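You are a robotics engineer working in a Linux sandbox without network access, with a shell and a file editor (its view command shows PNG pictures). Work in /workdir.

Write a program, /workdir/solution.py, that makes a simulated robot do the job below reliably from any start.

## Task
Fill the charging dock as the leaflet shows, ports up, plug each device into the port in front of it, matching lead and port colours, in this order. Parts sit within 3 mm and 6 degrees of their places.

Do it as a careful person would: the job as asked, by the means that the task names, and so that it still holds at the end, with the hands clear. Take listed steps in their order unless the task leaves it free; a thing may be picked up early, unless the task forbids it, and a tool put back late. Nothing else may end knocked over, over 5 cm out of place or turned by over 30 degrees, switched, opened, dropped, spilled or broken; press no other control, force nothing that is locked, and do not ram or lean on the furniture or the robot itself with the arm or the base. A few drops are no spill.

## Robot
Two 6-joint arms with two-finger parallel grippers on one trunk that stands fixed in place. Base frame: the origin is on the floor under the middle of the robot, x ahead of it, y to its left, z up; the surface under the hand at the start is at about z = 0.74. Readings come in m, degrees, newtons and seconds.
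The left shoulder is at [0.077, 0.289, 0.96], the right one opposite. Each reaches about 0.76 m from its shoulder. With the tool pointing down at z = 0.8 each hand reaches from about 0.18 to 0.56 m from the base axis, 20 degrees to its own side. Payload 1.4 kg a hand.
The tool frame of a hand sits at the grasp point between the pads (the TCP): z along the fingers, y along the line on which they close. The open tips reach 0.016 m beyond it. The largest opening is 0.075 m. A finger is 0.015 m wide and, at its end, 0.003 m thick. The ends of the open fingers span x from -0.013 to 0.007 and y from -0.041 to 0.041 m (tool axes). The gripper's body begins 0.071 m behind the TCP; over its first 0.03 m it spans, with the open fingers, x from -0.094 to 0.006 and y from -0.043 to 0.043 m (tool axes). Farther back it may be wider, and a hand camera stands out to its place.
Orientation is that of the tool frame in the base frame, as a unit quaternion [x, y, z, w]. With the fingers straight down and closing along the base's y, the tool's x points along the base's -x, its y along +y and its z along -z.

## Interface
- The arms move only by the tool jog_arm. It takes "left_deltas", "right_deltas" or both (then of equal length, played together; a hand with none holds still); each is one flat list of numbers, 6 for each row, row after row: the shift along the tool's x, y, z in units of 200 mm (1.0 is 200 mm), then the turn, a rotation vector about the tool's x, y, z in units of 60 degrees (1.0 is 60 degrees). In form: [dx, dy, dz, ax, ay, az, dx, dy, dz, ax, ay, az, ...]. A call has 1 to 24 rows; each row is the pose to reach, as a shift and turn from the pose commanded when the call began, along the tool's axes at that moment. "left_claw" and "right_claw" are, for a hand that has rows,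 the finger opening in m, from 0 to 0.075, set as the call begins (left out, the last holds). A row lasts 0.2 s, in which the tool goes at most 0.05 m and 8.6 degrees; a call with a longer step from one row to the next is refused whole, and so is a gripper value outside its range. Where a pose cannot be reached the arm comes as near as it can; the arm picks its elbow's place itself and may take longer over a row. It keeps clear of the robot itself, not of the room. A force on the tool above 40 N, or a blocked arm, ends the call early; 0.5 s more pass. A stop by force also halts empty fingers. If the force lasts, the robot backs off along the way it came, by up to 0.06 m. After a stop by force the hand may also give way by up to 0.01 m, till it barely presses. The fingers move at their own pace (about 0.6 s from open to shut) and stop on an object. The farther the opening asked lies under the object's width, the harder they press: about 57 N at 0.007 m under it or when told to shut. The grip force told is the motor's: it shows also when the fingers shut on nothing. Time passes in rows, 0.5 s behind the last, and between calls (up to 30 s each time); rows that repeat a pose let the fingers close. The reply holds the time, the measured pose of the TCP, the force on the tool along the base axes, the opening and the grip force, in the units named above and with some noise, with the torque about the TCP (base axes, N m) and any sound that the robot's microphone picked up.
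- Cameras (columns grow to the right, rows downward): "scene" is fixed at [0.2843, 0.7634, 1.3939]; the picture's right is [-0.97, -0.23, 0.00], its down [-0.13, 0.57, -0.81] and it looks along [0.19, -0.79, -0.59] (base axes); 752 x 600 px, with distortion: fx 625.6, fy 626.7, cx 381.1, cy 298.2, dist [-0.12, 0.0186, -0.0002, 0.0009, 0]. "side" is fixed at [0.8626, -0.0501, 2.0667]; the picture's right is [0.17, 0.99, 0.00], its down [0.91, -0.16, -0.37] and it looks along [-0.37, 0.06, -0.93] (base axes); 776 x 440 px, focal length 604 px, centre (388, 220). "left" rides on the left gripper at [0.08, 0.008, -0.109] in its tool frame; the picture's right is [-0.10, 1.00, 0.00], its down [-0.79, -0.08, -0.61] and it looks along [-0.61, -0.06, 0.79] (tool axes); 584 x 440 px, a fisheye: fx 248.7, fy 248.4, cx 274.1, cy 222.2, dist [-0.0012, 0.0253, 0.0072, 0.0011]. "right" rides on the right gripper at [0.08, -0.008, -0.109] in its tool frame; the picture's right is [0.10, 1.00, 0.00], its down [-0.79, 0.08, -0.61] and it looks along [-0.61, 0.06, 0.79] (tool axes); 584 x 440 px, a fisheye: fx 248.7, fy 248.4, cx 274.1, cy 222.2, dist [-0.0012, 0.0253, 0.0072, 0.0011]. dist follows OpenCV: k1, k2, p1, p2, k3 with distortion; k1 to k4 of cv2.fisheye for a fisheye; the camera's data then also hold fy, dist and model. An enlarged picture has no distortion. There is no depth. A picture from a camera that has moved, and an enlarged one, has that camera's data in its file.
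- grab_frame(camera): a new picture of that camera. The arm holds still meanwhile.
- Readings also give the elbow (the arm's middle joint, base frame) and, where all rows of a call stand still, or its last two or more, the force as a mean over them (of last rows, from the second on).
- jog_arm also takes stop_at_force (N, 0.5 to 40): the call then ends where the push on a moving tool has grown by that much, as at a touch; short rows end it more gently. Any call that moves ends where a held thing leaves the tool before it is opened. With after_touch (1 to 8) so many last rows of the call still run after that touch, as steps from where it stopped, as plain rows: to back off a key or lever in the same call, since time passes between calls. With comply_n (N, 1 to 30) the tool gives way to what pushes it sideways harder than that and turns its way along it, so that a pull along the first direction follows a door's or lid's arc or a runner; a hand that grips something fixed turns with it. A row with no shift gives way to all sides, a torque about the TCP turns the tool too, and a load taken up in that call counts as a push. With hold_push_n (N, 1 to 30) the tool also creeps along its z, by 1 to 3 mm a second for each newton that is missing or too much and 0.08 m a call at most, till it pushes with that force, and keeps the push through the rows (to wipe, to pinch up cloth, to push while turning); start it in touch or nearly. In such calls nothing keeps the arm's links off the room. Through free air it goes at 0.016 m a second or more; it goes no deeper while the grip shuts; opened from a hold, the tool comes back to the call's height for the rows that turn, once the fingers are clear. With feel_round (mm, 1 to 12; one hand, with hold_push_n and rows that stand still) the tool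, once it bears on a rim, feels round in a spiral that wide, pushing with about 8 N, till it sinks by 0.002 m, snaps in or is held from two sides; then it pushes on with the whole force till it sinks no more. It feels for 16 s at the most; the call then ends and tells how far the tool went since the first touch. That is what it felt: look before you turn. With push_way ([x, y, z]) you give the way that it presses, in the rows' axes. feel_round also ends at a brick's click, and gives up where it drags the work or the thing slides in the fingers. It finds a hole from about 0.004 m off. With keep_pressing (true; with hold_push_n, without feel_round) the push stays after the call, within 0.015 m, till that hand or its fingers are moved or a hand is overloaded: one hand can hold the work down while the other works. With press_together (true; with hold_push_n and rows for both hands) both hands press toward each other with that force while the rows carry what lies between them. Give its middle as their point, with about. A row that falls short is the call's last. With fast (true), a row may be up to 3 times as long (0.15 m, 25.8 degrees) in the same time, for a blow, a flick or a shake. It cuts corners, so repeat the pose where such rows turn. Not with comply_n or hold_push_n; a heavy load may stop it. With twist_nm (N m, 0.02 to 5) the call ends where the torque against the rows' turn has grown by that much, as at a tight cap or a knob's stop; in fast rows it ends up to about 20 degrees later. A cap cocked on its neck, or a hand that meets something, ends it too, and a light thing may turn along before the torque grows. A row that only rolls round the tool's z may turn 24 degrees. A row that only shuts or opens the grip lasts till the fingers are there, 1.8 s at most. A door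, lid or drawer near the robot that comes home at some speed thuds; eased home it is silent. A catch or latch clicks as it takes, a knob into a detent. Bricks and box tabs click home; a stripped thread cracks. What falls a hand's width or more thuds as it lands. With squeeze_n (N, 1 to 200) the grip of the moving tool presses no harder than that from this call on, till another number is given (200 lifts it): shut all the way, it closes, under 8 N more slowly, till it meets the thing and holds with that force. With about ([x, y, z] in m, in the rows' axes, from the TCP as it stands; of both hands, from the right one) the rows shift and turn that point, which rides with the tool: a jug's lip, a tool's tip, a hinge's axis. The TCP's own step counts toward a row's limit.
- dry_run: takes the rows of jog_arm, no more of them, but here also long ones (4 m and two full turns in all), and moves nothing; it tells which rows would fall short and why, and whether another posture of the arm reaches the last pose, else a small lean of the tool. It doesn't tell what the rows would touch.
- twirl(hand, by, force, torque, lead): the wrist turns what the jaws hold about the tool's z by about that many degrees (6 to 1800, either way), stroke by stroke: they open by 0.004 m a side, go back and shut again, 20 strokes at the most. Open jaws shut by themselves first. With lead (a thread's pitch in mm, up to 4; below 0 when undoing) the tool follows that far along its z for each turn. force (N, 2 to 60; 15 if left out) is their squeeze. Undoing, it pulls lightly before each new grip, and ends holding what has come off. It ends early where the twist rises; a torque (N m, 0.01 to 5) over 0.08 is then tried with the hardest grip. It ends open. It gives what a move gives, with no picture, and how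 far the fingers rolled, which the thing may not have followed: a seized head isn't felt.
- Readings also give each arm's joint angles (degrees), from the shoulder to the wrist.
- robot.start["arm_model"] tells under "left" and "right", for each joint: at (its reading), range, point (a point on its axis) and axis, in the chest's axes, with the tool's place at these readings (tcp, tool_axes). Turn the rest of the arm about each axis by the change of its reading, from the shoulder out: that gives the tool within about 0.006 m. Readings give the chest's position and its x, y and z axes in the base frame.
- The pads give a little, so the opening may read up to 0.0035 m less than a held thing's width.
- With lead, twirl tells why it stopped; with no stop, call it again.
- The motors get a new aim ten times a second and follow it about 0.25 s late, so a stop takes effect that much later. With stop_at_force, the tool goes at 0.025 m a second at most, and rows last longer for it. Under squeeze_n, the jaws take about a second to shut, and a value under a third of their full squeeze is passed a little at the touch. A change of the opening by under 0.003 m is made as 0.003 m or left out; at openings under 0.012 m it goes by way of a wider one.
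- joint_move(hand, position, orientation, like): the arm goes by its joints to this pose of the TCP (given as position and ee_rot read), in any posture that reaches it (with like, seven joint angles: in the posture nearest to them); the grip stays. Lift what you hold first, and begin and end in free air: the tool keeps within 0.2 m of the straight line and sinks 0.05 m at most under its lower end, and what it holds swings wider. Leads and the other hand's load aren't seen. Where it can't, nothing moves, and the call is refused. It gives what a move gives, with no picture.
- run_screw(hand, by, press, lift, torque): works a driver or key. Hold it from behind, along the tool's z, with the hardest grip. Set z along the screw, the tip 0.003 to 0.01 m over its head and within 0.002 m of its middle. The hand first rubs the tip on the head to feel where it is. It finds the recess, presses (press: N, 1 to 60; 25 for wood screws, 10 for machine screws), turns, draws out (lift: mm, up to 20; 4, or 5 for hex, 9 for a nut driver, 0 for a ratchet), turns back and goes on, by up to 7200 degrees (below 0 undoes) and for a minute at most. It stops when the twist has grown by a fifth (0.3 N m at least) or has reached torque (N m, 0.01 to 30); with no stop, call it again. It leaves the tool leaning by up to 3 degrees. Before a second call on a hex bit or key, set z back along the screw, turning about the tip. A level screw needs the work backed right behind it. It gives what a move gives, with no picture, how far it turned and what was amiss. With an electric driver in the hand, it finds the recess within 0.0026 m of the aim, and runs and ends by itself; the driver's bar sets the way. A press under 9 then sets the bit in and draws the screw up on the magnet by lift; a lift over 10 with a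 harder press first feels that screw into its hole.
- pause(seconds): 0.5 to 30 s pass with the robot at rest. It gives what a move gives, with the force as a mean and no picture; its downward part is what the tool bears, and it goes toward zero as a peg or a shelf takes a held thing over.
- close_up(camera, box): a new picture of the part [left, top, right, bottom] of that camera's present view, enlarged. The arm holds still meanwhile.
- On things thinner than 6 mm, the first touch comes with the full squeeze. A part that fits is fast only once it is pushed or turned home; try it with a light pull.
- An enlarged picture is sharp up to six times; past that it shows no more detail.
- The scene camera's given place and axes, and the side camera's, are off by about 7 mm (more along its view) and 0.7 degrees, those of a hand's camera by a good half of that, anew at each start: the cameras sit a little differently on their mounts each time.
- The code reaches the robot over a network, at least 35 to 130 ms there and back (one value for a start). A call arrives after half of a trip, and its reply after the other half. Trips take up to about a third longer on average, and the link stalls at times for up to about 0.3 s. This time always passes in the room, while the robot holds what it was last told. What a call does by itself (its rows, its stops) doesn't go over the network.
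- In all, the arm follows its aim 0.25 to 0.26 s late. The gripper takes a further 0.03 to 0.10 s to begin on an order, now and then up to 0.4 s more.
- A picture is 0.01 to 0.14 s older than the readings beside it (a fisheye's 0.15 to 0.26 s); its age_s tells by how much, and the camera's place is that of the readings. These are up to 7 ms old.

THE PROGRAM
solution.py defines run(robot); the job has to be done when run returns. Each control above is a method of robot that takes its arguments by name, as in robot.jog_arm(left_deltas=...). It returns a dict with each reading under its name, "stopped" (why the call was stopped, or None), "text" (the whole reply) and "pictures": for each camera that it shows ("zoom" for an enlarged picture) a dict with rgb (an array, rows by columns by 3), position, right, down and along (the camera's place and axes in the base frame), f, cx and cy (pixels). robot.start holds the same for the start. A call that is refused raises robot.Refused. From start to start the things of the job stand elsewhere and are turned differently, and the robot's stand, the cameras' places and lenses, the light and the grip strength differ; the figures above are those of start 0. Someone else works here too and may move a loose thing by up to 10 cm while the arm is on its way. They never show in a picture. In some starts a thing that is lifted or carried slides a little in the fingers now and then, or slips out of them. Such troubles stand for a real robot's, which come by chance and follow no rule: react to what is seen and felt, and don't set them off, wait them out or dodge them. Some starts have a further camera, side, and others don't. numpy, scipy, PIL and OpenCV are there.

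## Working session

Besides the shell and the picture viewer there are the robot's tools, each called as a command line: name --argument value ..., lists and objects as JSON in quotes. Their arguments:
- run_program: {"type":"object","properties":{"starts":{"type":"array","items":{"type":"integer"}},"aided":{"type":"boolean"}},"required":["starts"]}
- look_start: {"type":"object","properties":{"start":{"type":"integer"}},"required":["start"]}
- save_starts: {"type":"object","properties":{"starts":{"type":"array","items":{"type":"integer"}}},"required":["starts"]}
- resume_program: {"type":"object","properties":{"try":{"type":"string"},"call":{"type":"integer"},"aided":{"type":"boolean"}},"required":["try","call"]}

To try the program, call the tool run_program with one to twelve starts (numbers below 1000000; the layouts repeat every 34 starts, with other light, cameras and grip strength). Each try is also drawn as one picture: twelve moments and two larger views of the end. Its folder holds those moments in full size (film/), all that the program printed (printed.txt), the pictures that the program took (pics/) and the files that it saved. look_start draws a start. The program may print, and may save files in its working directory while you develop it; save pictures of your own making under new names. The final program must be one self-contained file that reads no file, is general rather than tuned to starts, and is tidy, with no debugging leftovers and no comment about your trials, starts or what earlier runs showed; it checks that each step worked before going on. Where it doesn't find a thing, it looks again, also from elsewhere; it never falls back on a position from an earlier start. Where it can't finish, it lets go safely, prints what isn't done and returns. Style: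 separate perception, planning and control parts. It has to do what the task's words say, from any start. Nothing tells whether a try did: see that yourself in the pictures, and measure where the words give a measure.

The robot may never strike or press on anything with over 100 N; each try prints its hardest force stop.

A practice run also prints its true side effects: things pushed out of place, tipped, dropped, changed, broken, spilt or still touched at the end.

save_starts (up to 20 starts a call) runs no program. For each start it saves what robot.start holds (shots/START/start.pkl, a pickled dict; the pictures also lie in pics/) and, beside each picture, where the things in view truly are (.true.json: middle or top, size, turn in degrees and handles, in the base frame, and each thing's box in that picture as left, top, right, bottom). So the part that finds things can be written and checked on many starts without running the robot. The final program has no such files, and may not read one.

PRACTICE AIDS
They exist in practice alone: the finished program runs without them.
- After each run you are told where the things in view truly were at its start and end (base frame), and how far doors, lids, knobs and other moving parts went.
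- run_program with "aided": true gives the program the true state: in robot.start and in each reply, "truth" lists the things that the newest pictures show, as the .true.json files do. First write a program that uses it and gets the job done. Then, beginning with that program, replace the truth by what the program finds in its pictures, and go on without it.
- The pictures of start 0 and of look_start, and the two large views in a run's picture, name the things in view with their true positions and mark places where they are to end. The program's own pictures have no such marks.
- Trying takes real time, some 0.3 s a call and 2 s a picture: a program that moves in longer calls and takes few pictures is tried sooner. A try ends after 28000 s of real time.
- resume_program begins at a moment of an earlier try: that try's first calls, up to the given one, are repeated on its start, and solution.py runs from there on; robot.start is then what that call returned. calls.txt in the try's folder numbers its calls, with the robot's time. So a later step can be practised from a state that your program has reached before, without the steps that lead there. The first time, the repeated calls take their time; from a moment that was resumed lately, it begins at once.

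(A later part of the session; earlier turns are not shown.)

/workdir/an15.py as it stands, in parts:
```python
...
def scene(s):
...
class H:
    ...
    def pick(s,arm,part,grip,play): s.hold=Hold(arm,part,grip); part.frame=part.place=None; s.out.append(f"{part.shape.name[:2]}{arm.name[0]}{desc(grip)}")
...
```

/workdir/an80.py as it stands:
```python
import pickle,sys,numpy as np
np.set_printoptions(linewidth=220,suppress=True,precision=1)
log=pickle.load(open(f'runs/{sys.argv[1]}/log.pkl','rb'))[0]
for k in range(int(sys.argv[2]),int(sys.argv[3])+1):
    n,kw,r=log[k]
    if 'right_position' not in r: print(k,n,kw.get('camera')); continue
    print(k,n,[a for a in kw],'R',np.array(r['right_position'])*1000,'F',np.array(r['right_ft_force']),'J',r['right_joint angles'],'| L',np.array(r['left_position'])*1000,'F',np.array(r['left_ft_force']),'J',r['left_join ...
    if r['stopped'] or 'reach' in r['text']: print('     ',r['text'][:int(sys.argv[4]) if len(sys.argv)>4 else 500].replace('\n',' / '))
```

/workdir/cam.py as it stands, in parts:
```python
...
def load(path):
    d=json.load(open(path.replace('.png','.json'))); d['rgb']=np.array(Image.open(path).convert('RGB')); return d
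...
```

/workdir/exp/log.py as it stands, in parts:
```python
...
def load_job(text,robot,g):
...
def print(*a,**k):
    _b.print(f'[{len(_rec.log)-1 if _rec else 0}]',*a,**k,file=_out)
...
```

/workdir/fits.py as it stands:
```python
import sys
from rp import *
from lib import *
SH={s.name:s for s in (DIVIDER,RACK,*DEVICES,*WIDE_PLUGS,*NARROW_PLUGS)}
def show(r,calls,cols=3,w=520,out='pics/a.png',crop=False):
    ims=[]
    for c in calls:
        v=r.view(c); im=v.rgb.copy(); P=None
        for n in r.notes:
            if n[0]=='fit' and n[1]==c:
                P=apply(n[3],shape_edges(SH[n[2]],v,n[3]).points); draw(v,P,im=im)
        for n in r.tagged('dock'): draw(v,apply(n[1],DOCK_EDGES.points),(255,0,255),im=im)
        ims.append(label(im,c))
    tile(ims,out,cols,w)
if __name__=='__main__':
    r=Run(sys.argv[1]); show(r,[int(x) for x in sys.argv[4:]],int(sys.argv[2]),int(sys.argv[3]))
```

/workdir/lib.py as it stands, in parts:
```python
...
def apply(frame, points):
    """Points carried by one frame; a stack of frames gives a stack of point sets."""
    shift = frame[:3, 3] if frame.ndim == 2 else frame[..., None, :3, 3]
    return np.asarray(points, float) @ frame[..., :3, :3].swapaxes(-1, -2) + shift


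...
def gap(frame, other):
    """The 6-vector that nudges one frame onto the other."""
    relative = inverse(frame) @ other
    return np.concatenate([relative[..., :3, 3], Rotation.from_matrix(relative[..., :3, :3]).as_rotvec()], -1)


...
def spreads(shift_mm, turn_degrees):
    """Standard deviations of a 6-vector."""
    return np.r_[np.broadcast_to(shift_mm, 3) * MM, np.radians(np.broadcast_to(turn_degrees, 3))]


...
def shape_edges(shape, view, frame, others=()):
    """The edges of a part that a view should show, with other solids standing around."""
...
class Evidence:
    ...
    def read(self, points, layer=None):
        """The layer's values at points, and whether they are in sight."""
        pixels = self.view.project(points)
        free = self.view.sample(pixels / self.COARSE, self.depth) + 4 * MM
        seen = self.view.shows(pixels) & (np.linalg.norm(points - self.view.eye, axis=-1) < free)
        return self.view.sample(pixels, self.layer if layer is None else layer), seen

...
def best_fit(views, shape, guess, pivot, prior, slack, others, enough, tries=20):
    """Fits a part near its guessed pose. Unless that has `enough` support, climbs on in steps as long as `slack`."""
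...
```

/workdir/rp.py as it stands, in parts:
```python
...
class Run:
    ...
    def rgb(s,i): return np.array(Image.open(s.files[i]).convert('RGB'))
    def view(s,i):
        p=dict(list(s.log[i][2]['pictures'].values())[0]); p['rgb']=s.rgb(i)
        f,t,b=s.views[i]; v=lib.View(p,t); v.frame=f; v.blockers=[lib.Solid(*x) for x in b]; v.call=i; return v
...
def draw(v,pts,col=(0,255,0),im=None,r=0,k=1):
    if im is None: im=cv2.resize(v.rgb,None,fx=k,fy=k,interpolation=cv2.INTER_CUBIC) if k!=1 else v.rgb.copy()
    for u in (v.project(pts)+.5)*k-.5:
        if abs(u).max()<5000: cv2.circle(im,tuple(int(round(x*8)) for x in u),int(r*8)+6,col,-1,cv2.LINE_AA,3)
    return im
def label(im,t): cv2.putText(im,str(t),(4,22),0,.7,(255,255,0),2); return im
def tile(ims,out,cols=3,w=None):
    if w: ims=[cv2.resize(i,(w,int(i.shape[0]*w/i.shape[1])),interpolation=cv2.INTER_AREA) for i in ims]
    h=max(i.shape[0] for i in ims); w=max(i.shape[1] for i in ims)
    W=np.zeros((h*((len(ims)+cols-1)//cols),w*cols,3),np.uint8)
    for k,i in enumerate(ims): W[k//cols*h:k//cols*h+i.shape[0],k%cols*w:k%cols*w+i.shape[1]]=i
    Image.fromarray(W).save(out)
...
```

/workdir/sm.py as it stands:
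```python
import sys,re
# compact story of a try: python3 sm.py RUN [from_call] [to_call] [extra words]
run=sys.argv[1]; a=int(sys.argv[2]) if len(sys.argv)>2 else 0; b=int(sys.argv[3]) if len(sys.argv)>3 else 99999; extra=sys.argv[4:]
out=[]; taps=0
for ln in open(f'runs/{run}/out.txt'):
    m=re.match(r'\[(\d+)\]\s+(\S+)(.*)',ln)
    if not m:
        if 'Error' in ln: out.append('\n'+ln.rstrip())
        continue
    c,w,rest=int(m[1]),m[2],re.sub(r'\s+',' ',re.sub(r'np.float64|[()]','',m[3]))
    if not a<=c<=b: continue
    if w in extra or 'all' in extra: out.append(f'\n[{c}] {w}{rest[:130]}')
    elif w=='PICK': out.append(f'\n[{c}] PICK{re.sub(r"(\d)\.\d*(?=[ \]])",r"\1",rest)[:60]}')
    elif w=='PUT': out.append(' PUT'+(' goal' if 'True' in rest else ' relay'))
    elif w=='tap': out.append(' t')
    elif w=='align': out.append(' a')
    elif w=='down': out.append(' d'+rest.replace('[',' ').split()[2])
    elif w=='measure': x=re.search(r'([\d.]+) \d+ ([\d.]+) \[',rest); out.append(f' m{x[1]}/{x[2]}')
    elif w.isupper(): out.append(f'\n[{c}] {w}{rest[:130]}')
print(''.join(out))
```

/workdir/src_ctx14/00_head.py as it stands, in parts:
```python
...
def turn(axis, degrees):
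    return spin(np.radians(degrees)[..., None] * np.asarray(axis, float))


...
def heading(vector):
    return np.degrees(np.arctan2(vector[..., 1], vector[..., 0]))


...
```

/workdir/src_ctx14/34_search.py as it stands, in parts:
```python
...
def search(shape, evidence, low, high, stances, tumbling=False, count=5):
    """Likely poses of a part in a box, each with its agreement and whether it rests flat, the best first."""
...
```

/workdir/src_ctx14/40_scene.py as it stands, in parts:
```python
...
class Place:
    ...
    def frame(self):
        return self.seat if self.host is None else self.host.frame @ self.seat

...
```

```bash
cd /workdir && cat res.py; head -20 an71.py; cat > jb.py <<'E'
"""helper: job snapshots"""
import pickle
from fits import *
import lib
lib.NOTES=[]
_src=open('exp/log.py').read().split('import pickle as _pk, builtins')[0]
exec(_src)
def job_at(r,call):
    S=pickle.load(open(r.d+'/snaps.pkl','rb')); k=max(x for x in S if x<=call)
    return load_job(S[k],None,vars(lib))
E
cat > an82.py <<'E'
from jb import *
ims=[]
for a in sys.argv[1:]:
    b,s,c,i=a.split(':'); c=int(c); r=Run(f'{b}_start{s}'); j=job_at(r,c); v=r.view(c); L=j.scene.leads[int(i)]
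    fit=best_fit([v],L.wide.shape,L.port.frame,L.port.mouth,spreads([.5,.5,1],4),spreads([.5,.5,1],6),[],0.95)
    print(a,round(fit.support,2),fit.count,gap(L.port.frame,fit.frame)*U)
    im=v.rgb.copy(); draw(v,apply(fit.frame,shape_edges(L.wide.shape,v,fit.frame).points),im=im); draw(v,apply(L.port.frame,shape_edges(L.wide.shape,v,L.port.frame).points),(255,0,255),im=im); ims.append(label(im,a))
tile(ims,'pics/a.png',3,520)
E
python3 an82.py 036:76:753:0 036:76:776:0 036:76:926:0 036:76:949:0 036:76:1055:0 036:81:683:0
```

```text
"""res.py RUN INDEX [script]: builds solution.py to go on from the last snapshot at or before my log index; prints the call to resume at."""
import sys,glob,pickle,os,re
run,idx=sys.argv[1],int(sys.argv[2]); d=glob.glob(f'/workdir/runs/{run}')[0]
sn=pickle.load(open(d+'/snaps.pkl','rb')); k=max(c for c in sn if c<=idx)
m=re.search(r'^_BASE=(\d+)',open(d+'/solution.py').read(),re.M); base=int(m[1]) if m else 0
script=open(sys.argv[3]).read() if len(sys.argv)>3 else 'def go(job,robot): job.do()\n'
open('/workdir/exp/_resume.py','w').write(open('/workdir/exp/snap.py').read()+f'\n_BASE={base+k}\n_STATE={sn[k]!r}\n'+script+'''
def run(robot):
    job=load_job(_STATE,robot,globals())
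    for a in job.arms:
        if not isinstance(a.load,Load): a.load=Load(a.load)
        if not hasattr(a,'partner'): a.partner,a.snapped=job.arms[a is job.arms[0]],False
        if not hasattr(a,'heard'):
            a.heard=set()
            for p in job.scene.plugs: p.snapped=bool(p.depth)
            for l in job.scene.leads:
                if l.handled: l.haunt=l.port.frame[:3,3]*(1,1,0)+(-0.1,-0.1,TABLE_Z)
    if job.scene.bare.shape!=job.scene.cells.shape[:2]: job.scene.bare=np.zeros(job.scene.cells.shape[:2],bool)
    job.began=time.monotonic(); go(job,robot)
''')
os.system('python3 /workdir/build.py /workdir/exp/_resume.py /workdir/exp/log.py'); print(os.path.basename(d),'index',k,'call',base+k, 'snaps',sorted(sn))
from an63 import *
import re
# offline: lay-by plans for every snapshot with a held plug
for s in sys.argv[1:]:
    r=Run('029_start'+s); sn=pickle.load(open(r.d+'/snaps.pkl','rb'))
    for c in sorted(sn):
        if c<400: continue
        J=fake(job_at(r,c)); H=J.hands.hold
        if H is None or not H.part.shape.is_plug: continue
        t=time.time(); print(s,c,H.arm.name,nm(H.grip),end=' ')
        try: J.give_up_hold()
        except Setback as e: print('SETBACK',e)
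036:76:753:0 0.82 61 [ 0.08  0.38  1.44  4.65 -2.26  0.34]
036:76:776:0 0.7 75 [ 0.25  0.4   1.45  4.39 -2.22  0.22]
036:76:926:0 0.75 85 [-0.01  0.88  1.65  5.09 -1.87  0.23]
036:76:949:0 0.68 81 [ 0.31  0.56  1.46  4.76 -2.39 -0.1 ]
036:76:1055:0 0.73 85 [ 0.14  0.5   1.28  5.17 -2.14  0.16]
036:81:683:0 0.8 24 [ 0.04  0.16  1.91 -0.68 -0.15  0.04]
```

View /workdir/pics/a.png

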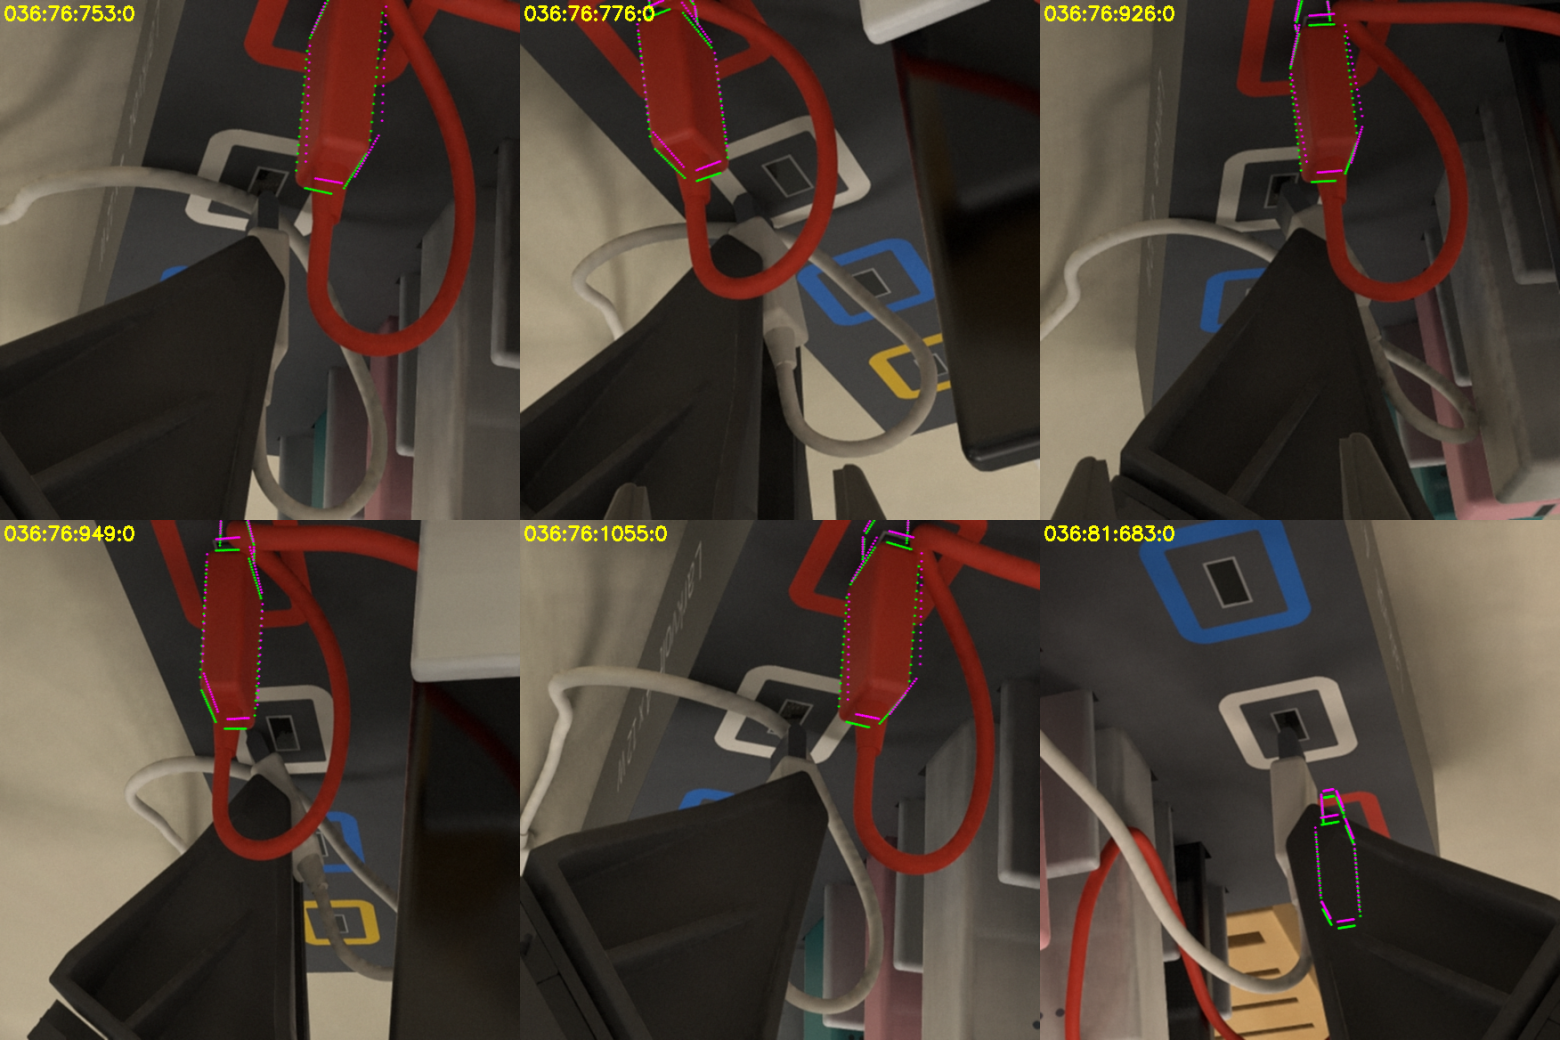

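```bash
cd /workdir && sed -n '/^class Lead/,/^class Scene/p' src/40_scene.py; cat src/58_places.py
```

```text
class Lead:
    """A lead's plugs, the dock's port and the device's socket that they belong in, and the `haunt` to look for them first."""
    wide: Part
    narrow: Part
    port: Place
    socket: Place
    haunt: np.ndarray = None
    tugs: int = 0
    attempts: int = 0

    @property
    def colour(self):
        return self.wide.shape.body.tint

    @property
    def ends(self):
        return (self.wide, self.port), (self.narrow, self.socket)

    @property
    def open_ends(self):
        return [(plug, goal) for plug, goal in self.ends if not plug.sits_in([goal])]

    @property
    def loose_plugs(self):
        return [plug for plug in (self.wide, self.narrow) if plug.is_loose_plug]

    @property
    def lost_plugs(self):
        return [plug for plug in self.loose_plugs if plug.frame is None]

    @property
    def waiting_spot(self):
        """Where on the table a plug's tip is handiest: toward the right shoulder, with the cord stretched out from the port."""
        port = self.port.frame[:3, 3]
        back = np.clip(port[0] - 0.21, 0.2, 0.25)
        return np.array([port[0] - back, port[1] - np.sqrt(0.27 ** 2 - back ** 2), TABLE_Z])

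    @property
    def outward(self):
        return unit((self.waiting_spot - self.port.frame[:3, 3]) * (1, 1, 0))

    @property
    def lay_by(self):
        return self.waiting_spot - 0.07 * self.outward

    @property
    def haunts(self):
        """Where a lead that has been handled is likely to be, each as a middle and half a width."""
        bay = (self.port.frame + self.socket.frame)[:3, 3] / 2 - 0.03 * X
        return [] if self.haunt is None else [(self.haunt, 0.09), (self.lay_by, 0.16), (bay, 0.13)]

    @property
    def is_laid_out(self):
        """Whether the narrow plug will stay within reach when the wide one is taken to its port."""
        if len(self.loose_plugs) < 2 or self.tugs >= 3:
            return True
        return self.narrow.frame is not None and np.linalg.norm(self.narrow.middle - self.waiting_spot) < 0.085

    def tether(self, plug=None):
        """Where the cord leaves a seated plug, other than the given one; None if there is none."""
        tails = [other.tail for other, _ in self.ends if other.depth and other is not plug]
        return tails[0] if tails else None

    def can_reach(self, point):
        return self.tether() is None or np.linalg.norm(point - self.tether()) < LEAD_LENGTH

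    @property
    def tips(self):
        return np.array([plug.frame[:3, 3] for plug in self.loose_plugs if plug.frame is not None])

    def distance_to_tips(self, points):
        return np.linalg.norm(points[:, None] - self.tips, axis=-1).min(1)

    def place_at(self, plug, frame):
        """The port that a plug stands in if it has some pose, or else None."""
        goal = dict(self.ends)[plug]
        return goal if frame[2, 2] > 0.9 and apart(frame, goal.frame)[0] < 10 * MM else None

    def adopt(self, options, least_merit):
        """Gives the lost plugs the best poses on offer that go together. Tells whether none is lost then."""
        for merit, frame, plug in sorted(options, key=lambda option: -option[0]):
            gaps = [np.linalg.norm(apply(frame, plug.shape.body.centre) - other.middle) for other, _ in self.ends if other.frame is not None]
            if merit > least_merit and plug.frame is None and all(11 * MM < length < LEAD_LENGTH for length in gaps):
                plug.frame, plug.place = frame, self.place_at(plug, frame)
                print("  plug", plug.shape.name, round(merit, 2), frame[:3, 3] * 1000, frame[:3, 2], frame[2, 0].round(2))
        return not self.lost_plugs

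    def stir(self):
        """Forgets where the loose plugs were: the cord drags them along."""
        for plug in self.loose_plugs:
            plug.forget()


class Scene:


def table_places(part, stances, spots, yaws):
    """Places where a part rests on the table."""
    return [Place(frame, fee=1.0) for stance in stances for spot in spots for frame in resting(part.shape, stance, spot, yaws)]


def spots_near(scene, part, point, count):
    """The free spots, handy for the arms, that are nearest to a point and have room for a part."""
    spots = scene.free_spots(part, part.shape.size[0 if part.standing else 2] / 2 + 14 * MM)
    spots = spots[(spots[:, 0] > 0.24) & (spots[:, 0] < 0.56) & (np.abs(spots[:, 1]) < 0.46)]
    return spots[np.argsort(np.linalg.norm(spots[:, :2] - point, axis=1))[:2 * count:2]]


def meetings(lead, count):
    """Places in the air, near a lead's port, at which a plug can change hands: best with its tail toward the rest of the lead."""
    port = lead.port.frame[:3, 3]
    spot = port + 0.15 * unit(((0.3, 0, 0) - port) * (1, 1, 0))
    spot = np.array([max(spot[0], 0.32), spot[1], 0.93])
    homeward = unit((lead.waiting_spot if len(lead.loose_plugs) > 1 else port) - spot)
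    rotations = Rotation.random(count, random_state=0).as_matrix()
    return [Place(frame, fee=1.5 * max(-frame[:3, 2] @ homeward, 0) ** 2) for frame in pose(spot, rotations[rotations[:, 2, 2] > -0.3])]


def stopovers(scene, part, goals):
    """Places where a part can wait for another grip."""
    shape, places = part.shape, []
    if shape is DIVIDER:
        places = scene.empty(scene.slots + scene.rack_slots[1:])
    elif shape is DEVICES[0]:
        places = scene.empty(scene.rack_slots[:1])
    elif shape.has_port:
        places = table_places(part, STANDING, spots_near(scene, part, (0.34, 0), 45), np.arange(0, 180, 45.0))
    if not part.standing:
        places += table_places(part, LYING, spots_near(scene, part, (0.34, 0), 40)[::4], np.arange(0, 360, 30.0))
    return [place for place in places if place not in goals]


def itinerary(scene, part, goals, relays, planners, obstacles):
    """A part's way to some goals, with up to `relays` changes of grip: a plug changes hands, anything else is set down."""
    if relays and part.shape.is_plug:
        return Passing(part, goals, meetings(scene.lead_of(part), 1500 if relays < 3 else 6000), relays, planners, obstacles)
    return Itinerary(part, goals, stopovers(scene, part, goals) if relays else [], relays, planners, obstacles)


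def aside_places(scene, part, points):
    """Places on the table where a device stands well away from some points."""
    spots = spots_near(scene, part, (0.34, 0.3), 200)
    away = np.linalg.norm(spots[:, None, :2] - np.array(points)[:, :2], axis=-1).min(1)
    return table_places(part, STANDING, spots[away > min(0.24, away.max() - 0.04)][:30], np.arange(0, 180, 45.0))


def lay_bys(scene, plug, grip):
    """Places to leave a held plug: best flat on the table by its lead's waiting spot, with its tail toward the port."""
    lead, places = scene.lead_of(plug), []
    stances = [*LYING, hand_rotation(0, 15) @ grip.tool[:3, :3].T]
    for place in table_places(plug, stances, spots_near(scene, plug, lead.lay_by[:2], 6), np.arange(0, 360, 30.0)):
        tail, tip = place.frame[:3, 2:].T
        fee = 2 * tail @ lead.outward + 3 * abs(tail[2]) + np.linalg.norm(tip - lead.lay_by) / 0.03
        places += [Place(shifted(place.frame, (plug.shape.tip * max(tail[2], 0) + drop * MM) * Z), fee=fee + drop / 4) for drop in (0, 10, 20)]
    return places


def cage(scene, plug, planners):
    """The hand, and its grip, whose open fingers get most easily to either side of a seated plug across the device; or None."""
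    plan = Itinerary(plug, [plug.place], [], 0, planners, scene.solids(plug))
    ways = [(hand, grip) for hand, grip in plan.ways if grip.width == plug.shape.size[1]]
    efforts = np.array([plan.efforts_at([Place(plug.frame, plug.depth)], *way, CAGE_PLAY)[0, 0] for way in ways])
    return ways[efforts.argmin()] if np.isfinite(efforts.min()) else None


def hoisting(lead, planner, tool):
    """Tool poses that lift a lead by its wide plug till it hangs free, and lower its other end onto the waiting spot."""
    yaws, tilts, _ = lattice(range(-180, 180, 15), range(0, 91, 10), [0]).T
    for spot, height in ((lead.port.frame[:3, 3] - 0.04 * X, 1.17), (lead.waiting_spot, 1.17), (lead.lay_by, 0.97)):
        tools = pose((max(spot[0], 0.27), spot[1], height), hand_rotation(yaws, tilts))
        tool = tools[np.argmin(apart(tool, tools)[1] + 30 * np.maximum(8 - planner.slack(tools), 0))]
        yield tool


def ways_to_lay(scene, lead, planner, load, tilt, splay):
    """Free ways to lay a hanging lead down toward its port, so that its plugs trail out to the waiting spot.

    The hand keeps its `tilt` if it can, and the angle `splay` that it had to the plugs when the lead still lay.
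    """
    paid_out, solids = np.arange(-0.035, load.hanging + 0.02, 8 * MM)[:, None], scene.solids(*lead.loose_plugs)
    options = np.array(list(itertools.product((0, 0.03, 0.06, 0.09), range(-75, 76, 25), (0, -20, 20, -40), (0, 1), (0.02, 0.05))))
    for inset, skew, lean, mirrored, low in options[np.argsort(np.abs(options) @ (60, 0.04, 0.05, 0.3, 20))]:
        rotation = hand_rotation(heading(lead.outward) + (splay if mirrored else -splay) + skew, tilt + lean)
        course = np.maximum(load.hanging - paid_out, low) * Z + (0.03 - inset - np.maximum(paid_out, 0)) * lead.outward
        tools = pose(lead.waiting_spot + course - rotation @ FINGERTIP.mean(0), rotation)
        if (planner.slack(tools[::-3]).min() > 3 and planner.slack(tools[0]) > 3
                and planner.clearance(tools[:1], solids, PINCH_OPENING, load)[0] > 5 * MM
                and planner.clearance(tools[::-3], solids, PINCH_OPENING).min() > 8 * MM):
            yield tools


def touching(spots, rotations):
    """Tool poses in which the lowest corner of the shut fingertips touches the table at some spots."""
    corners = np.vstack([FINGERTIP + 3 * MM * Y, FINGERTIP - 3 * MM * Y]) @ rotations.swapaxes(1, 2)
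    weights = corners[..., 2:] < corners[..., 2:].min(1, keepdims=True) + 0.1 * MM
    return pose(spots * (1, 1, 0) + TABLE_Z * Z - np.sum(weights * corners, 1) / weights.sum(1), rotations)


def tugs(scene, lead, planner, points, yaws):
    """Ways to take a lead by its cord and lay it down anew, the best first: pinch, lift, load and laying."""
    nearest, tether = lead.distance_to_tips(points), lead.tether()
    index, half_turn, tilt = lattice(range(len(points)), (0, 180), (-15, 0, 15, 30, 40, 45, 49)).astype(int).T
    tools = touching(points[index], hand_rotation(yaws[index] + half_turn, tilt))
    hanging = LEAD_LENGTH - nearest[index] - 0.015 if tether is None else nearest[index] + 0.01
    outward = (points[index] - planner.chain.root) * (1, 1, 0)
    handy = unit(outward) * np.clip(np.linalg.norm(outward, axis=1, keepdims=True), 0.24, 0.57)
    lifted = shifted(tools, handy - outward + (hanging[:, None] + 0.035) * Z)
    slack = np.minimum(planner.slack(tools), planner.slack(lifted))
    room = planner.clearance(shifted(tools, 6 * MM * Z), scene.solids(), PINCH_OPENING)
    splays = heading(lead.tips.mean(0) - points[index]) - yaws[index] - half_turn
    costs = (hanging + 0.02 * np.abs(np.cos(np.radians(splays))) if tether is None else np.abs(hanging - 0.08)) / 0.02
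    costs = np.where((slack > 3) & (room > 4 * MM), costs + np.abs(tilt) / 40 + 8 / np.maximum(slack, 1), np.inf)
    for k in np.argsort(costs)[:min(np.isfinite(costs).sum(), 12)]:
        load = replace(NO_LOAD, hanging=hanging[k], tether=tether, leash=LEAD_LENGTH - 0.05 - hanging[k])
        yield from ((tools[k], lifted[k], load, laying) for laying in ways_to_lay(scene, lead, planner, load, tilt[k], splays[k]))


def rakes(scene, lead, planner, points, yaws):
    """Strokes of the shut fingers that draw a far cord closer, the best first."""
    index, roll, tilt = lattice(range(len(points)), (0, -45, 45, -80, 80), (30, 40, 48, 55, 60)).astype(int).T
    outward = unit((points[index] - planner.chain.root) * (1, 1, 0))
    bearings = heading(outward)
    tools = touching(points[index] + 0.013 * outward, hand_rotation(bearings, tilt) @ turn(Z, roll))
    usable = (np.abs(wrap(yaws[index] - bearings, 180)) > 45) & (planner.slack(tools) > 3) & (points[index, 0] > 0.55)
    for k in np.argsort(tilt / 20 + np.abs(roll) / 90 - lead.distance_to_tips(points)[index] / 0.025):
        stroke = shifted(tools[k], -np.arange(0, 0.085, 0.005)[:, None] * outward[k])
        if usable[k] and planner.clearance(shifted(stroke, 6 * MM * Z), scene.solids(*scene.plugs), 0.0).min() > 4 * MM:
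            yield stroke
```

```bash
cd /workdir && cat > an83.py <<'E'
"""layout of the lead at each wide pick"""
import re
from jb import *
near={(71,892),(74,700),(75,746),(76,517),(76,752),(76,1054),(76,1206),(81,510),(81,863)}
close={(73,961),(75,615),(76,925),(77,1048),(79,745),(70,1572)}
for d in sorted(glob.glob(f'runs/{sys.argv[1]}_*')):
    r=Run(d); lines=open(d+'/out.txt').read().split('\n'); pick=None; last=None
    for i,l in enumerate(lines):
        m=re.match(r'\[(\d+)\] PICK wide (\w+) plug \S+ (\w+)',l)
        if m: pick=(int(m[1]),m[2],m[3]); passes=0
        if 'PASS' in l: passes=1
        m=re.match(r'\[(\d+)\] +gauge (wide|narrow)',l)
        if m: last=(int(m[1]),m[2])
        if re.match(r'\[(\d+)\] +TRY 0',l) and last[1]=='wide':
            j=job_at(r,pick[0]); L=[x for x in j.scene.leads if x.colour==pick[1]][0]
            w=L.wide.middle-L.port.frame[:3,3]; h=heading(L.wide.frame[:3,2]); R=turn(Z,-h)
            n=None if L.narrow.frame is None else (R@(L.narrow.middle-L.wide.middle))[:2]*1000
            nxt=[k for k in lines[i:] if re.search(r'\] plug narrow',k)][:1]
            p=np.array(re.findall(r'\[([^\[\]]*)\]',nxt[0])[1].split(),float)-L.port.frame[:3,3]*1000 if nxt else None
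            print(r.seed,last[0],pick[1][0],pick[2][0],'P' if passes else ' ','wide',(w[:2]*1000).round(),'head',round(h),'drag',round(heading(-w)-h),'narrow',None if n is None else n.round(),'->',None if p is None else p[:2].round(),'NEAR' if (r.seed,last[0]) in near else 'close' if (r.seed,last[0]) in close else '')
E
python3 an83.py 036
```

```text
70 449 r l   wide [-165. -161.] head 42 drag 2 narrow [13. 62.] -> None 
70 1294 w l P wide [-111. -118.] head 33 drag 14 narrow [-14.  19.] -> None 
70 1429 b l   wide [-182. -149.] head 33 drag 6 narrow [ 3. 48.] -> None 
70 1572 y l   wide [-204. -114.] head 34 drag -5 narrow [ 13. -39.] -> None close
71 464 r l P wide [-163. -231.] head -124 drag 179 narrow [-0. 38.] -> None 
71 607 w r   wide [-211. -118.] head 73 drag -44 narrow [  5. -28.] -> None 
71 755 b l   wide [-202. -124.] head 38 drag -6 narrow [ 10. -74.] -> None 
71 892 y r   wide [-199. -117.] head 41 drag -11 narrow [-13. -38.] -> None NEAR
72 635 r r P wide [-159. -140.] head 41 drag 0 narrow [15. 38.] -> None 
72 783 w l   wide [-213. -111.] head 37 drag -10 narrow [ 14. -53.] -> None 
72 968 b r   wide [-207. -122.] head 31 drag -1 narrow [ 12. -40.] -> None 
72 1248 y r P wide [-147. -147.] head 40 drag 5 narrow [15. 72.] -> None 
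73 655 r r   wide [-245. -119.] head 27 drag -1 narrow [28. 49.] -> None 
73 801 w r   wide [-244. -123.] head 24 drag 3 narrow [19. 34.] -> None 
73 961 b r   wide [-218.  -59.] head 16 drag -1 narrow [  5. -49.] -> None close
73 1102 y r   wide [-249.  -72.] head 25 drag -9 narrow [ -5. -33.] -> None 
74 410 r r   wide [-172. -161.] head 42 drag 1 narrow [11. 43.] -> None 
74 547 w r   wide [-214.  -93.] head 32 drag -9 narrow [-10. -44.] -> None 
74 700 b r   wide [-205. -111.] head 40 drag -12 narrow [-10. -34.] -> None NEAR
74 866 y r   wide [-180. -145.] head 30 drag 8 narrow [-8. 25.] -> None 
74 1036 y r P wide [-119. -159.] head 59 drag -6 narrow [-6. 37.] -> None 
75 472 r r   wide [-179. -150.] head 36 drag 4 narrow [ 8. 73.] -> None 
75 615 w r   wide [-229.  -73.] head 16 drag 1 narrow [ -2. -25.] -> None close
75 746 b r   wide [-183.  -90.] head 35 drag -9 narrow [  1. -39.] -> None NEAR
75 899 y r   wide [-216.  -75.] head 29 drag -10 narrow [ -7. -29.] -> None 
76 517 r l   wide [-203. -120.] head 37 drag -6 narrow [ 11. -64.] -> None NEAR
76 752 w r   wide [-210. -127.] head 34 drag -2 narrow [ 10. -36.] -> None NEAR
76 925 w r   wide [-165.  -49.] head 10 drag 7 narrow [  19. -177.] -> None close
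76 1054 w r   wide [-139.  -97.] head 33 drag 2 narrow [ 32. -82.] -> None NEAR
76 1206 b r   wide [-218.  -95.] head 35 drag -12 narrow [ -8. -34.] -> None NEAR
76 1358 y r   wide [-202. -114.] head 41 drag -11 narrow [ -9. -22.] -> None 
77 507 r l   wide [-177. -147.] head 37 drag 3 narrow [14. 83.] -> None 
77 663 w r   wide [-188. -153.] head 35 drag 4 narrow [20. 41.] -> None 
77 868 b r   wide [-215.  -97.] head 29 drag -5 narrow [ 14. -80.] -> None 
77 1048 y r   wide [-194. -134.] head 35 drag 0 narrow [25. 54.] -> None close
78 391 r l   wide [-179. -153.] head 35 drag 5 narrow [ 9. 64.] -> None 
78 534 w l   wide [-177. -139.] head 36 drag 2 narrow [ 6. 32.] -> None 
78 677 b l   wide [-179. -156.] head 36 drag 5 narrow [ 5. 62.] -> None 
78 815 y r   wide [-200. -135.] head 26 drag 8 narrow [ 9. 26.] -> None 
79 429 r l   wide [-192. -183.] head 41 drag 2 narrow [12. 64.] -> None 
79 588 w l   wide [-184. -196.] head 29 drag 17 narrow [-9. 70.] -> None 
79 745 b r   wide [-212. -156.] head 44 drag -8 narrow [ 14. -45.] -> None close
79 926 y r   wide [-225. -137.] head 32 drag -1 narrow [  8. -59.] -> None 
80 675 r r   wide [-225. -130.] head 24 drag 6 narrow [ 0. 76.] -> None 
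81 510 r r   wide [-212. -166.] head 44 drag -6 narrow [  7. -54.] -> None NEAR
81 682 w l   wide [-228. -132.] head 31 drag -1 narrow [ -5. -23.] -> None 
81 863 b r   wide [-199. -188.] head 32 drag 11 narrow [22. 40.] -> None NEAR
81 1018 y r   wide [-195. -124.] head 44 drag -11 narrow [-13. -41.] -> None 
```

```bash
cd /workdir && python3 sm.py 036_start74 844 990 all | cut -c1-170 | grep -v -E "^\[[0-9]+\] +(touch|spot)" | head -70; python3 an80.py 036_start74 864 874 0 | cut -c1-130
```

```text
[844] plug wide yellow plug 1.72 [ 232.3 -435.02 744.5 ] [0.86 0.51 0. ] -1.0
[844] plug narrow yellow plug 1.67 [ 215.54 -417.18 743.75] [0.83 0.55 0. ] -1.0
[844] PICK wide yellow plug 9.2 right [30.42 37. 0. ] 0.007
[848] measure wide yellow plug 0.89 104 1.0 [-2.07 -0.84 1.31 0.15 1.94 2.05]
[852] gripped 16.2 16.8 [3.8 0.1 4.6]
[854] examine 16.2 [0.78] [-0.06 0.02 0.92 0.26 0.27 0.16]
[854] PUT 1.0 True [ 430.55 -279.48 767.3 ]
[856] WATCH 110 58 [-0.17 0.84 0.51] -0.38
[860] anchor 0.76 114 [ 0.57 0.5 -0.94 -0.11 0.09 0.01]
[860] gauge wide yellow plug 1 0.83 85 0.03 [-0.48 -0.11 0.1 -0.15 0.27 0.15]
[861] anchor 0.82 89 [0.64 0.74 0.61 0.04 0.05 0.07]
[861] side 0.76 72 [ 1.68 0.13 -0.32 0.05 -0.43 0.01]
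[861] align [-0.13 -0.66 8.72 0.16 0.26 0.16]
[863] home [-0.79 0.17 6.24 0.24 0.44 0.21] [-2.1 -1.3 0.9]
[864] home [-0.29 -0.32 5.94 0.24 0.44 0.21] [-2.7 0.1 1.2]
[865] home [ 0.44 -0.21 4.26 0.24 0.44 0.21] [-0.1 -0.6 1.1]
[866] anchor 0.72 112 [ 0.7 -0.48 -0.39 -0.03 0.03 -0.11]
[866] gauge wide yellow plug 1 0.64 66 0.22 [-0.23 0.06 0.13 0.48 0.04 0.15]
[867] anchor 0.8 95 [0.63 0.72 0.59 0.03 0.05 0.09]
[867] side 0.73 69 [ 0.94 0.08 -0.34 -0.01 0.02 0.01]
[868] home [-0.04 0.59 3.04 0.54 0.21 0.12] [ 0.6 -1. 2.4]
[869] home [-0.01 0.26 2.32 0.08 0.1 0.01] [ 1. -0.2 -3.5]
[869] TRY 0 True 1.0 False
[870] dip [ 0.17 -0.04 7.55 0.08 0.05 0.01] [-1.7 0.6 4. ]
[871] press 5 0 [-0.9 -0.37 5.02 -0.13 0.3 -0.09] [-1.8 -0.5 6.8] set
[872] press 10 0 [-3.21 -1.44 1.93 -0.04 0.97 -0.04] [ 0.7 1.4 10.7] set
[873] press 10 3.5 [-3.26 -1. 2.14 -0.13 0.61 -0.09] [4.3 0.3 3. ] set
[874] press 15 0 [-7.03 -0.69 -2.28 -0.05 1.47 -0.03] [ 3.2 0.3 12.6] set
[875] press 20 0 [-8.35 -0.42 -3.6 -0.15 1.58 0.17] [ 7. 0.3 13.7] set
[876] press 13 5 [-5.76 -0.54 -1.46 -0.15 1.47 -0.09] [ 4.4 -0.5 6.2] set
[877] press 24 0 [-11.06 -1.51 -7.56 -0.28 2.7 0.12] [ 9.2 1.7 15.6] set
[878] STOP the right arm was stopped: stopped in row 5 right hand: the arm was blocked; the commanded pose is now the measured one
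[878] press 28 0 [ 0.12 -1.39 2.9 0.05 -0.82 -0.15] [-5.6 0.8 7.6] set
[879] STOP the right arm was stopped: stopped in row 11 right hand: the arm was blocked; the commanded pose is now the measured one
[879] press 18 6 [ 0.14 -0.95 3.27 -0.21 -0.66 0.11] [ 0.1 0.5 -0.7] set
[880] STOP the right arm was stopped: stopped in row 7 right hand: the arm was blocked; the commanded pose is now the measured one
[880] press 32 0 [ 0.06 -1.05 3.12 -0.16 -0.45 0.01] [-2.9 0.1 4.9] set
[881] STOP the right arm was stopped: stopped in row 7 right hand: the arm was blocked; the commanded pose is now the measured one
[881] press 36 0 [ 0.11 -1.43 2.95 -0.06 -0.29 0.31] [-5.4 0.8 4.8] set
[883] down [-0.84 0.35 3.79 -0.14 0.72 0.42] [ 9.6 -0.4 -10.3] False
[884] WATCH 113 58 [-0.41 0.81 0.42] -0.24
[887] anchor 0.63 79 [ 0.04 -0.1 -0.17 -0.01 0.09 0.05]
[887] gauge wide yellow plug 1 0.71 72 0.28 [-0.3 0.02 0.25 0.37 0.1 0.07]
[888] anchor 0.71 87 [ 0.42 0.92 1.49 -0.07 -0.14 0.17]
[888] side 0.68 52 [ 1.12 0.02 0.31 0.01 -0.54 0.01]
[888] align [-9.3 -1.11 0.61 -0.14 2.6 0.27]
[890] home [-31.48 -1.9 -24.85 -0.74 9.32 0.57] [-10.5 0. -3. ]
[891] home [-29.17 -1.14 -21.54 -1.07 7.98 0.52] [-13.7 -0.8 -5.3]
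[892] home [-27.26 -1.51 -17.45 -0.44 7.12 0.57] [-20. 0.9 -2.6]
[893] anchor 0.13 4 [-0.47 1.75 0.01 0.1 0.03 -0.03]
[893] gauge wide yellow plug 1 0.64 54 0.55 [-0.6 0.07 -0.4 0.29 0.31 0.1 ]
[894] anchor 0.9 122 [ 0.83 0.73 1.22 -0.09 -0.08 0.22]
[894] side 0.36 30 [-5.78 -0.33 1.75 0.26 -5.11 0.28]
[895] SETBACK the right arm was stopped: stopped in row 3 right hand: the arm was blocked; the commanded pose is now the measured one
[897] examine 15.8 [0.8] [-0.46 -0.2 0.02 -1.02 0.36 -0.45]
[897] ASIDE wide yellow plug -0.2 [ 243.23 -370.66 744.5 ] [0.5 0.87 0. ]
[914] plug wide yellow plug 1.64 [ 247.29 -370.27 749.52] [0.31 0.95 0. ] -0.5
[924] plug narrow yellow plug 1.67 [ 404.37 -414.81 743.75] [-0.21 0.98 0. ] -1.0
[930] TUG 22 [ 358.89 -244.86 756.52] [ 45. -15. 0.] 0.1987223325575721
[938] pinched 2.3 29.8
[939] lifted 2.0 27.9
[943] laid 2.0 28.2
[955] plug narrow yellow plug 1.75 [ 248.29 -427.46 743.75] [0.79 0.61 0. ] -1.0
[959] plug wide yellow plug 1.63 [ 229.46 -363.53 744.5 ] [0.84 0.54 0. ] -1.0
[959] PICK wide yellow plug 11.3 right [32.4 37. -0. ] 0.016
[962] measure wide yellow plug 0.69 108 1.0 [-1.5 -0.91 -0.49 -1.84 1.72 -0.79]
[966] gripped 8.3 16.8 [-0.2 -0.6 4.9]
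[968] examine 8.3 [0.71] [ 0.6 0.03 0.07 0.08 -0.57 0.8 ]
[968] PUT inf True [ 430.55 -279.48 767.3 ]
864 jog_arm ['right_deltas'] R [ 420.1 -283.8  805.5] F [-2.7  0.1  1.2] J [2.5, 14.7, 0.0, 152.2, -38.1, 90.4, 1.9] | L [ 403.5 -
865 jog_arm ['right_deltas'] R [ 420.8 -283.7  803.8] F [-0.1 -0.6  1.1] J [2.6, 15.3, 0.0, 152.2, -38.8, 90.4, 1.9] | L [ 403.5 -
866 close_up right
867 close_up left
868 jog_arm ['right_deltas'] R [ 420.2 -283.3  802.3] F [ 0.6 -1.   2.4] J [2.8, 15.7, 0.0, 152.6, -39.9, 91.0, 2.2] | L [ 403.5 -
869 jog_arm ['right_deltas'] R [ 420.2 -283.4  801.5] F [ 1.  -0.2 -3.5] J [3.1, 16.0, 0.0, 152.7, -40.2, 91.5, 2.0] | L [ 403.5 -
870 jog_arm ['right_deltas'] R [ 420.3 -283.7  798. ] F [-1.7  0.6  4. ] J [3.1, 17.1, 0.0, 152.7, -41.4, 91.5, 1.9] | L [ 403.5 -
871 jog_arm ['right_deltas'] R [ 419.3 -283.9  795.5] F [-1.8 -0.5  6.8] J [3.1, 17.6, 0.0, 152.8, -41.6, 91.7, 2.0] | L [ 403.5 -
872 jog_arm ['right_deltas'] R [ 417.2 -285.   792.6] F [ 0.7  1.4 10.7] J [2.8, 17.9, 0.0, 152.9, -41.6, 91.4, 1.7] | L [ 403.5 -
873 jog_arm ['right_deltas'] R [ 417.  -284.5  792.7] F [4.3 0.3 3. ] J [3.0, 18.0, 0.0, 153.2, -42.1, 91.7, 1.9] | L [ 403.5 -177
874 jog_arm ['right_deltas'] R [ 413.5 -284.2  788.5] F [ 3.2  0.3 12.6] J [3.1, 18.5, 0.0, 153.4, -42.1, 91.6, 2.0] | L [ 403.5 -
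```

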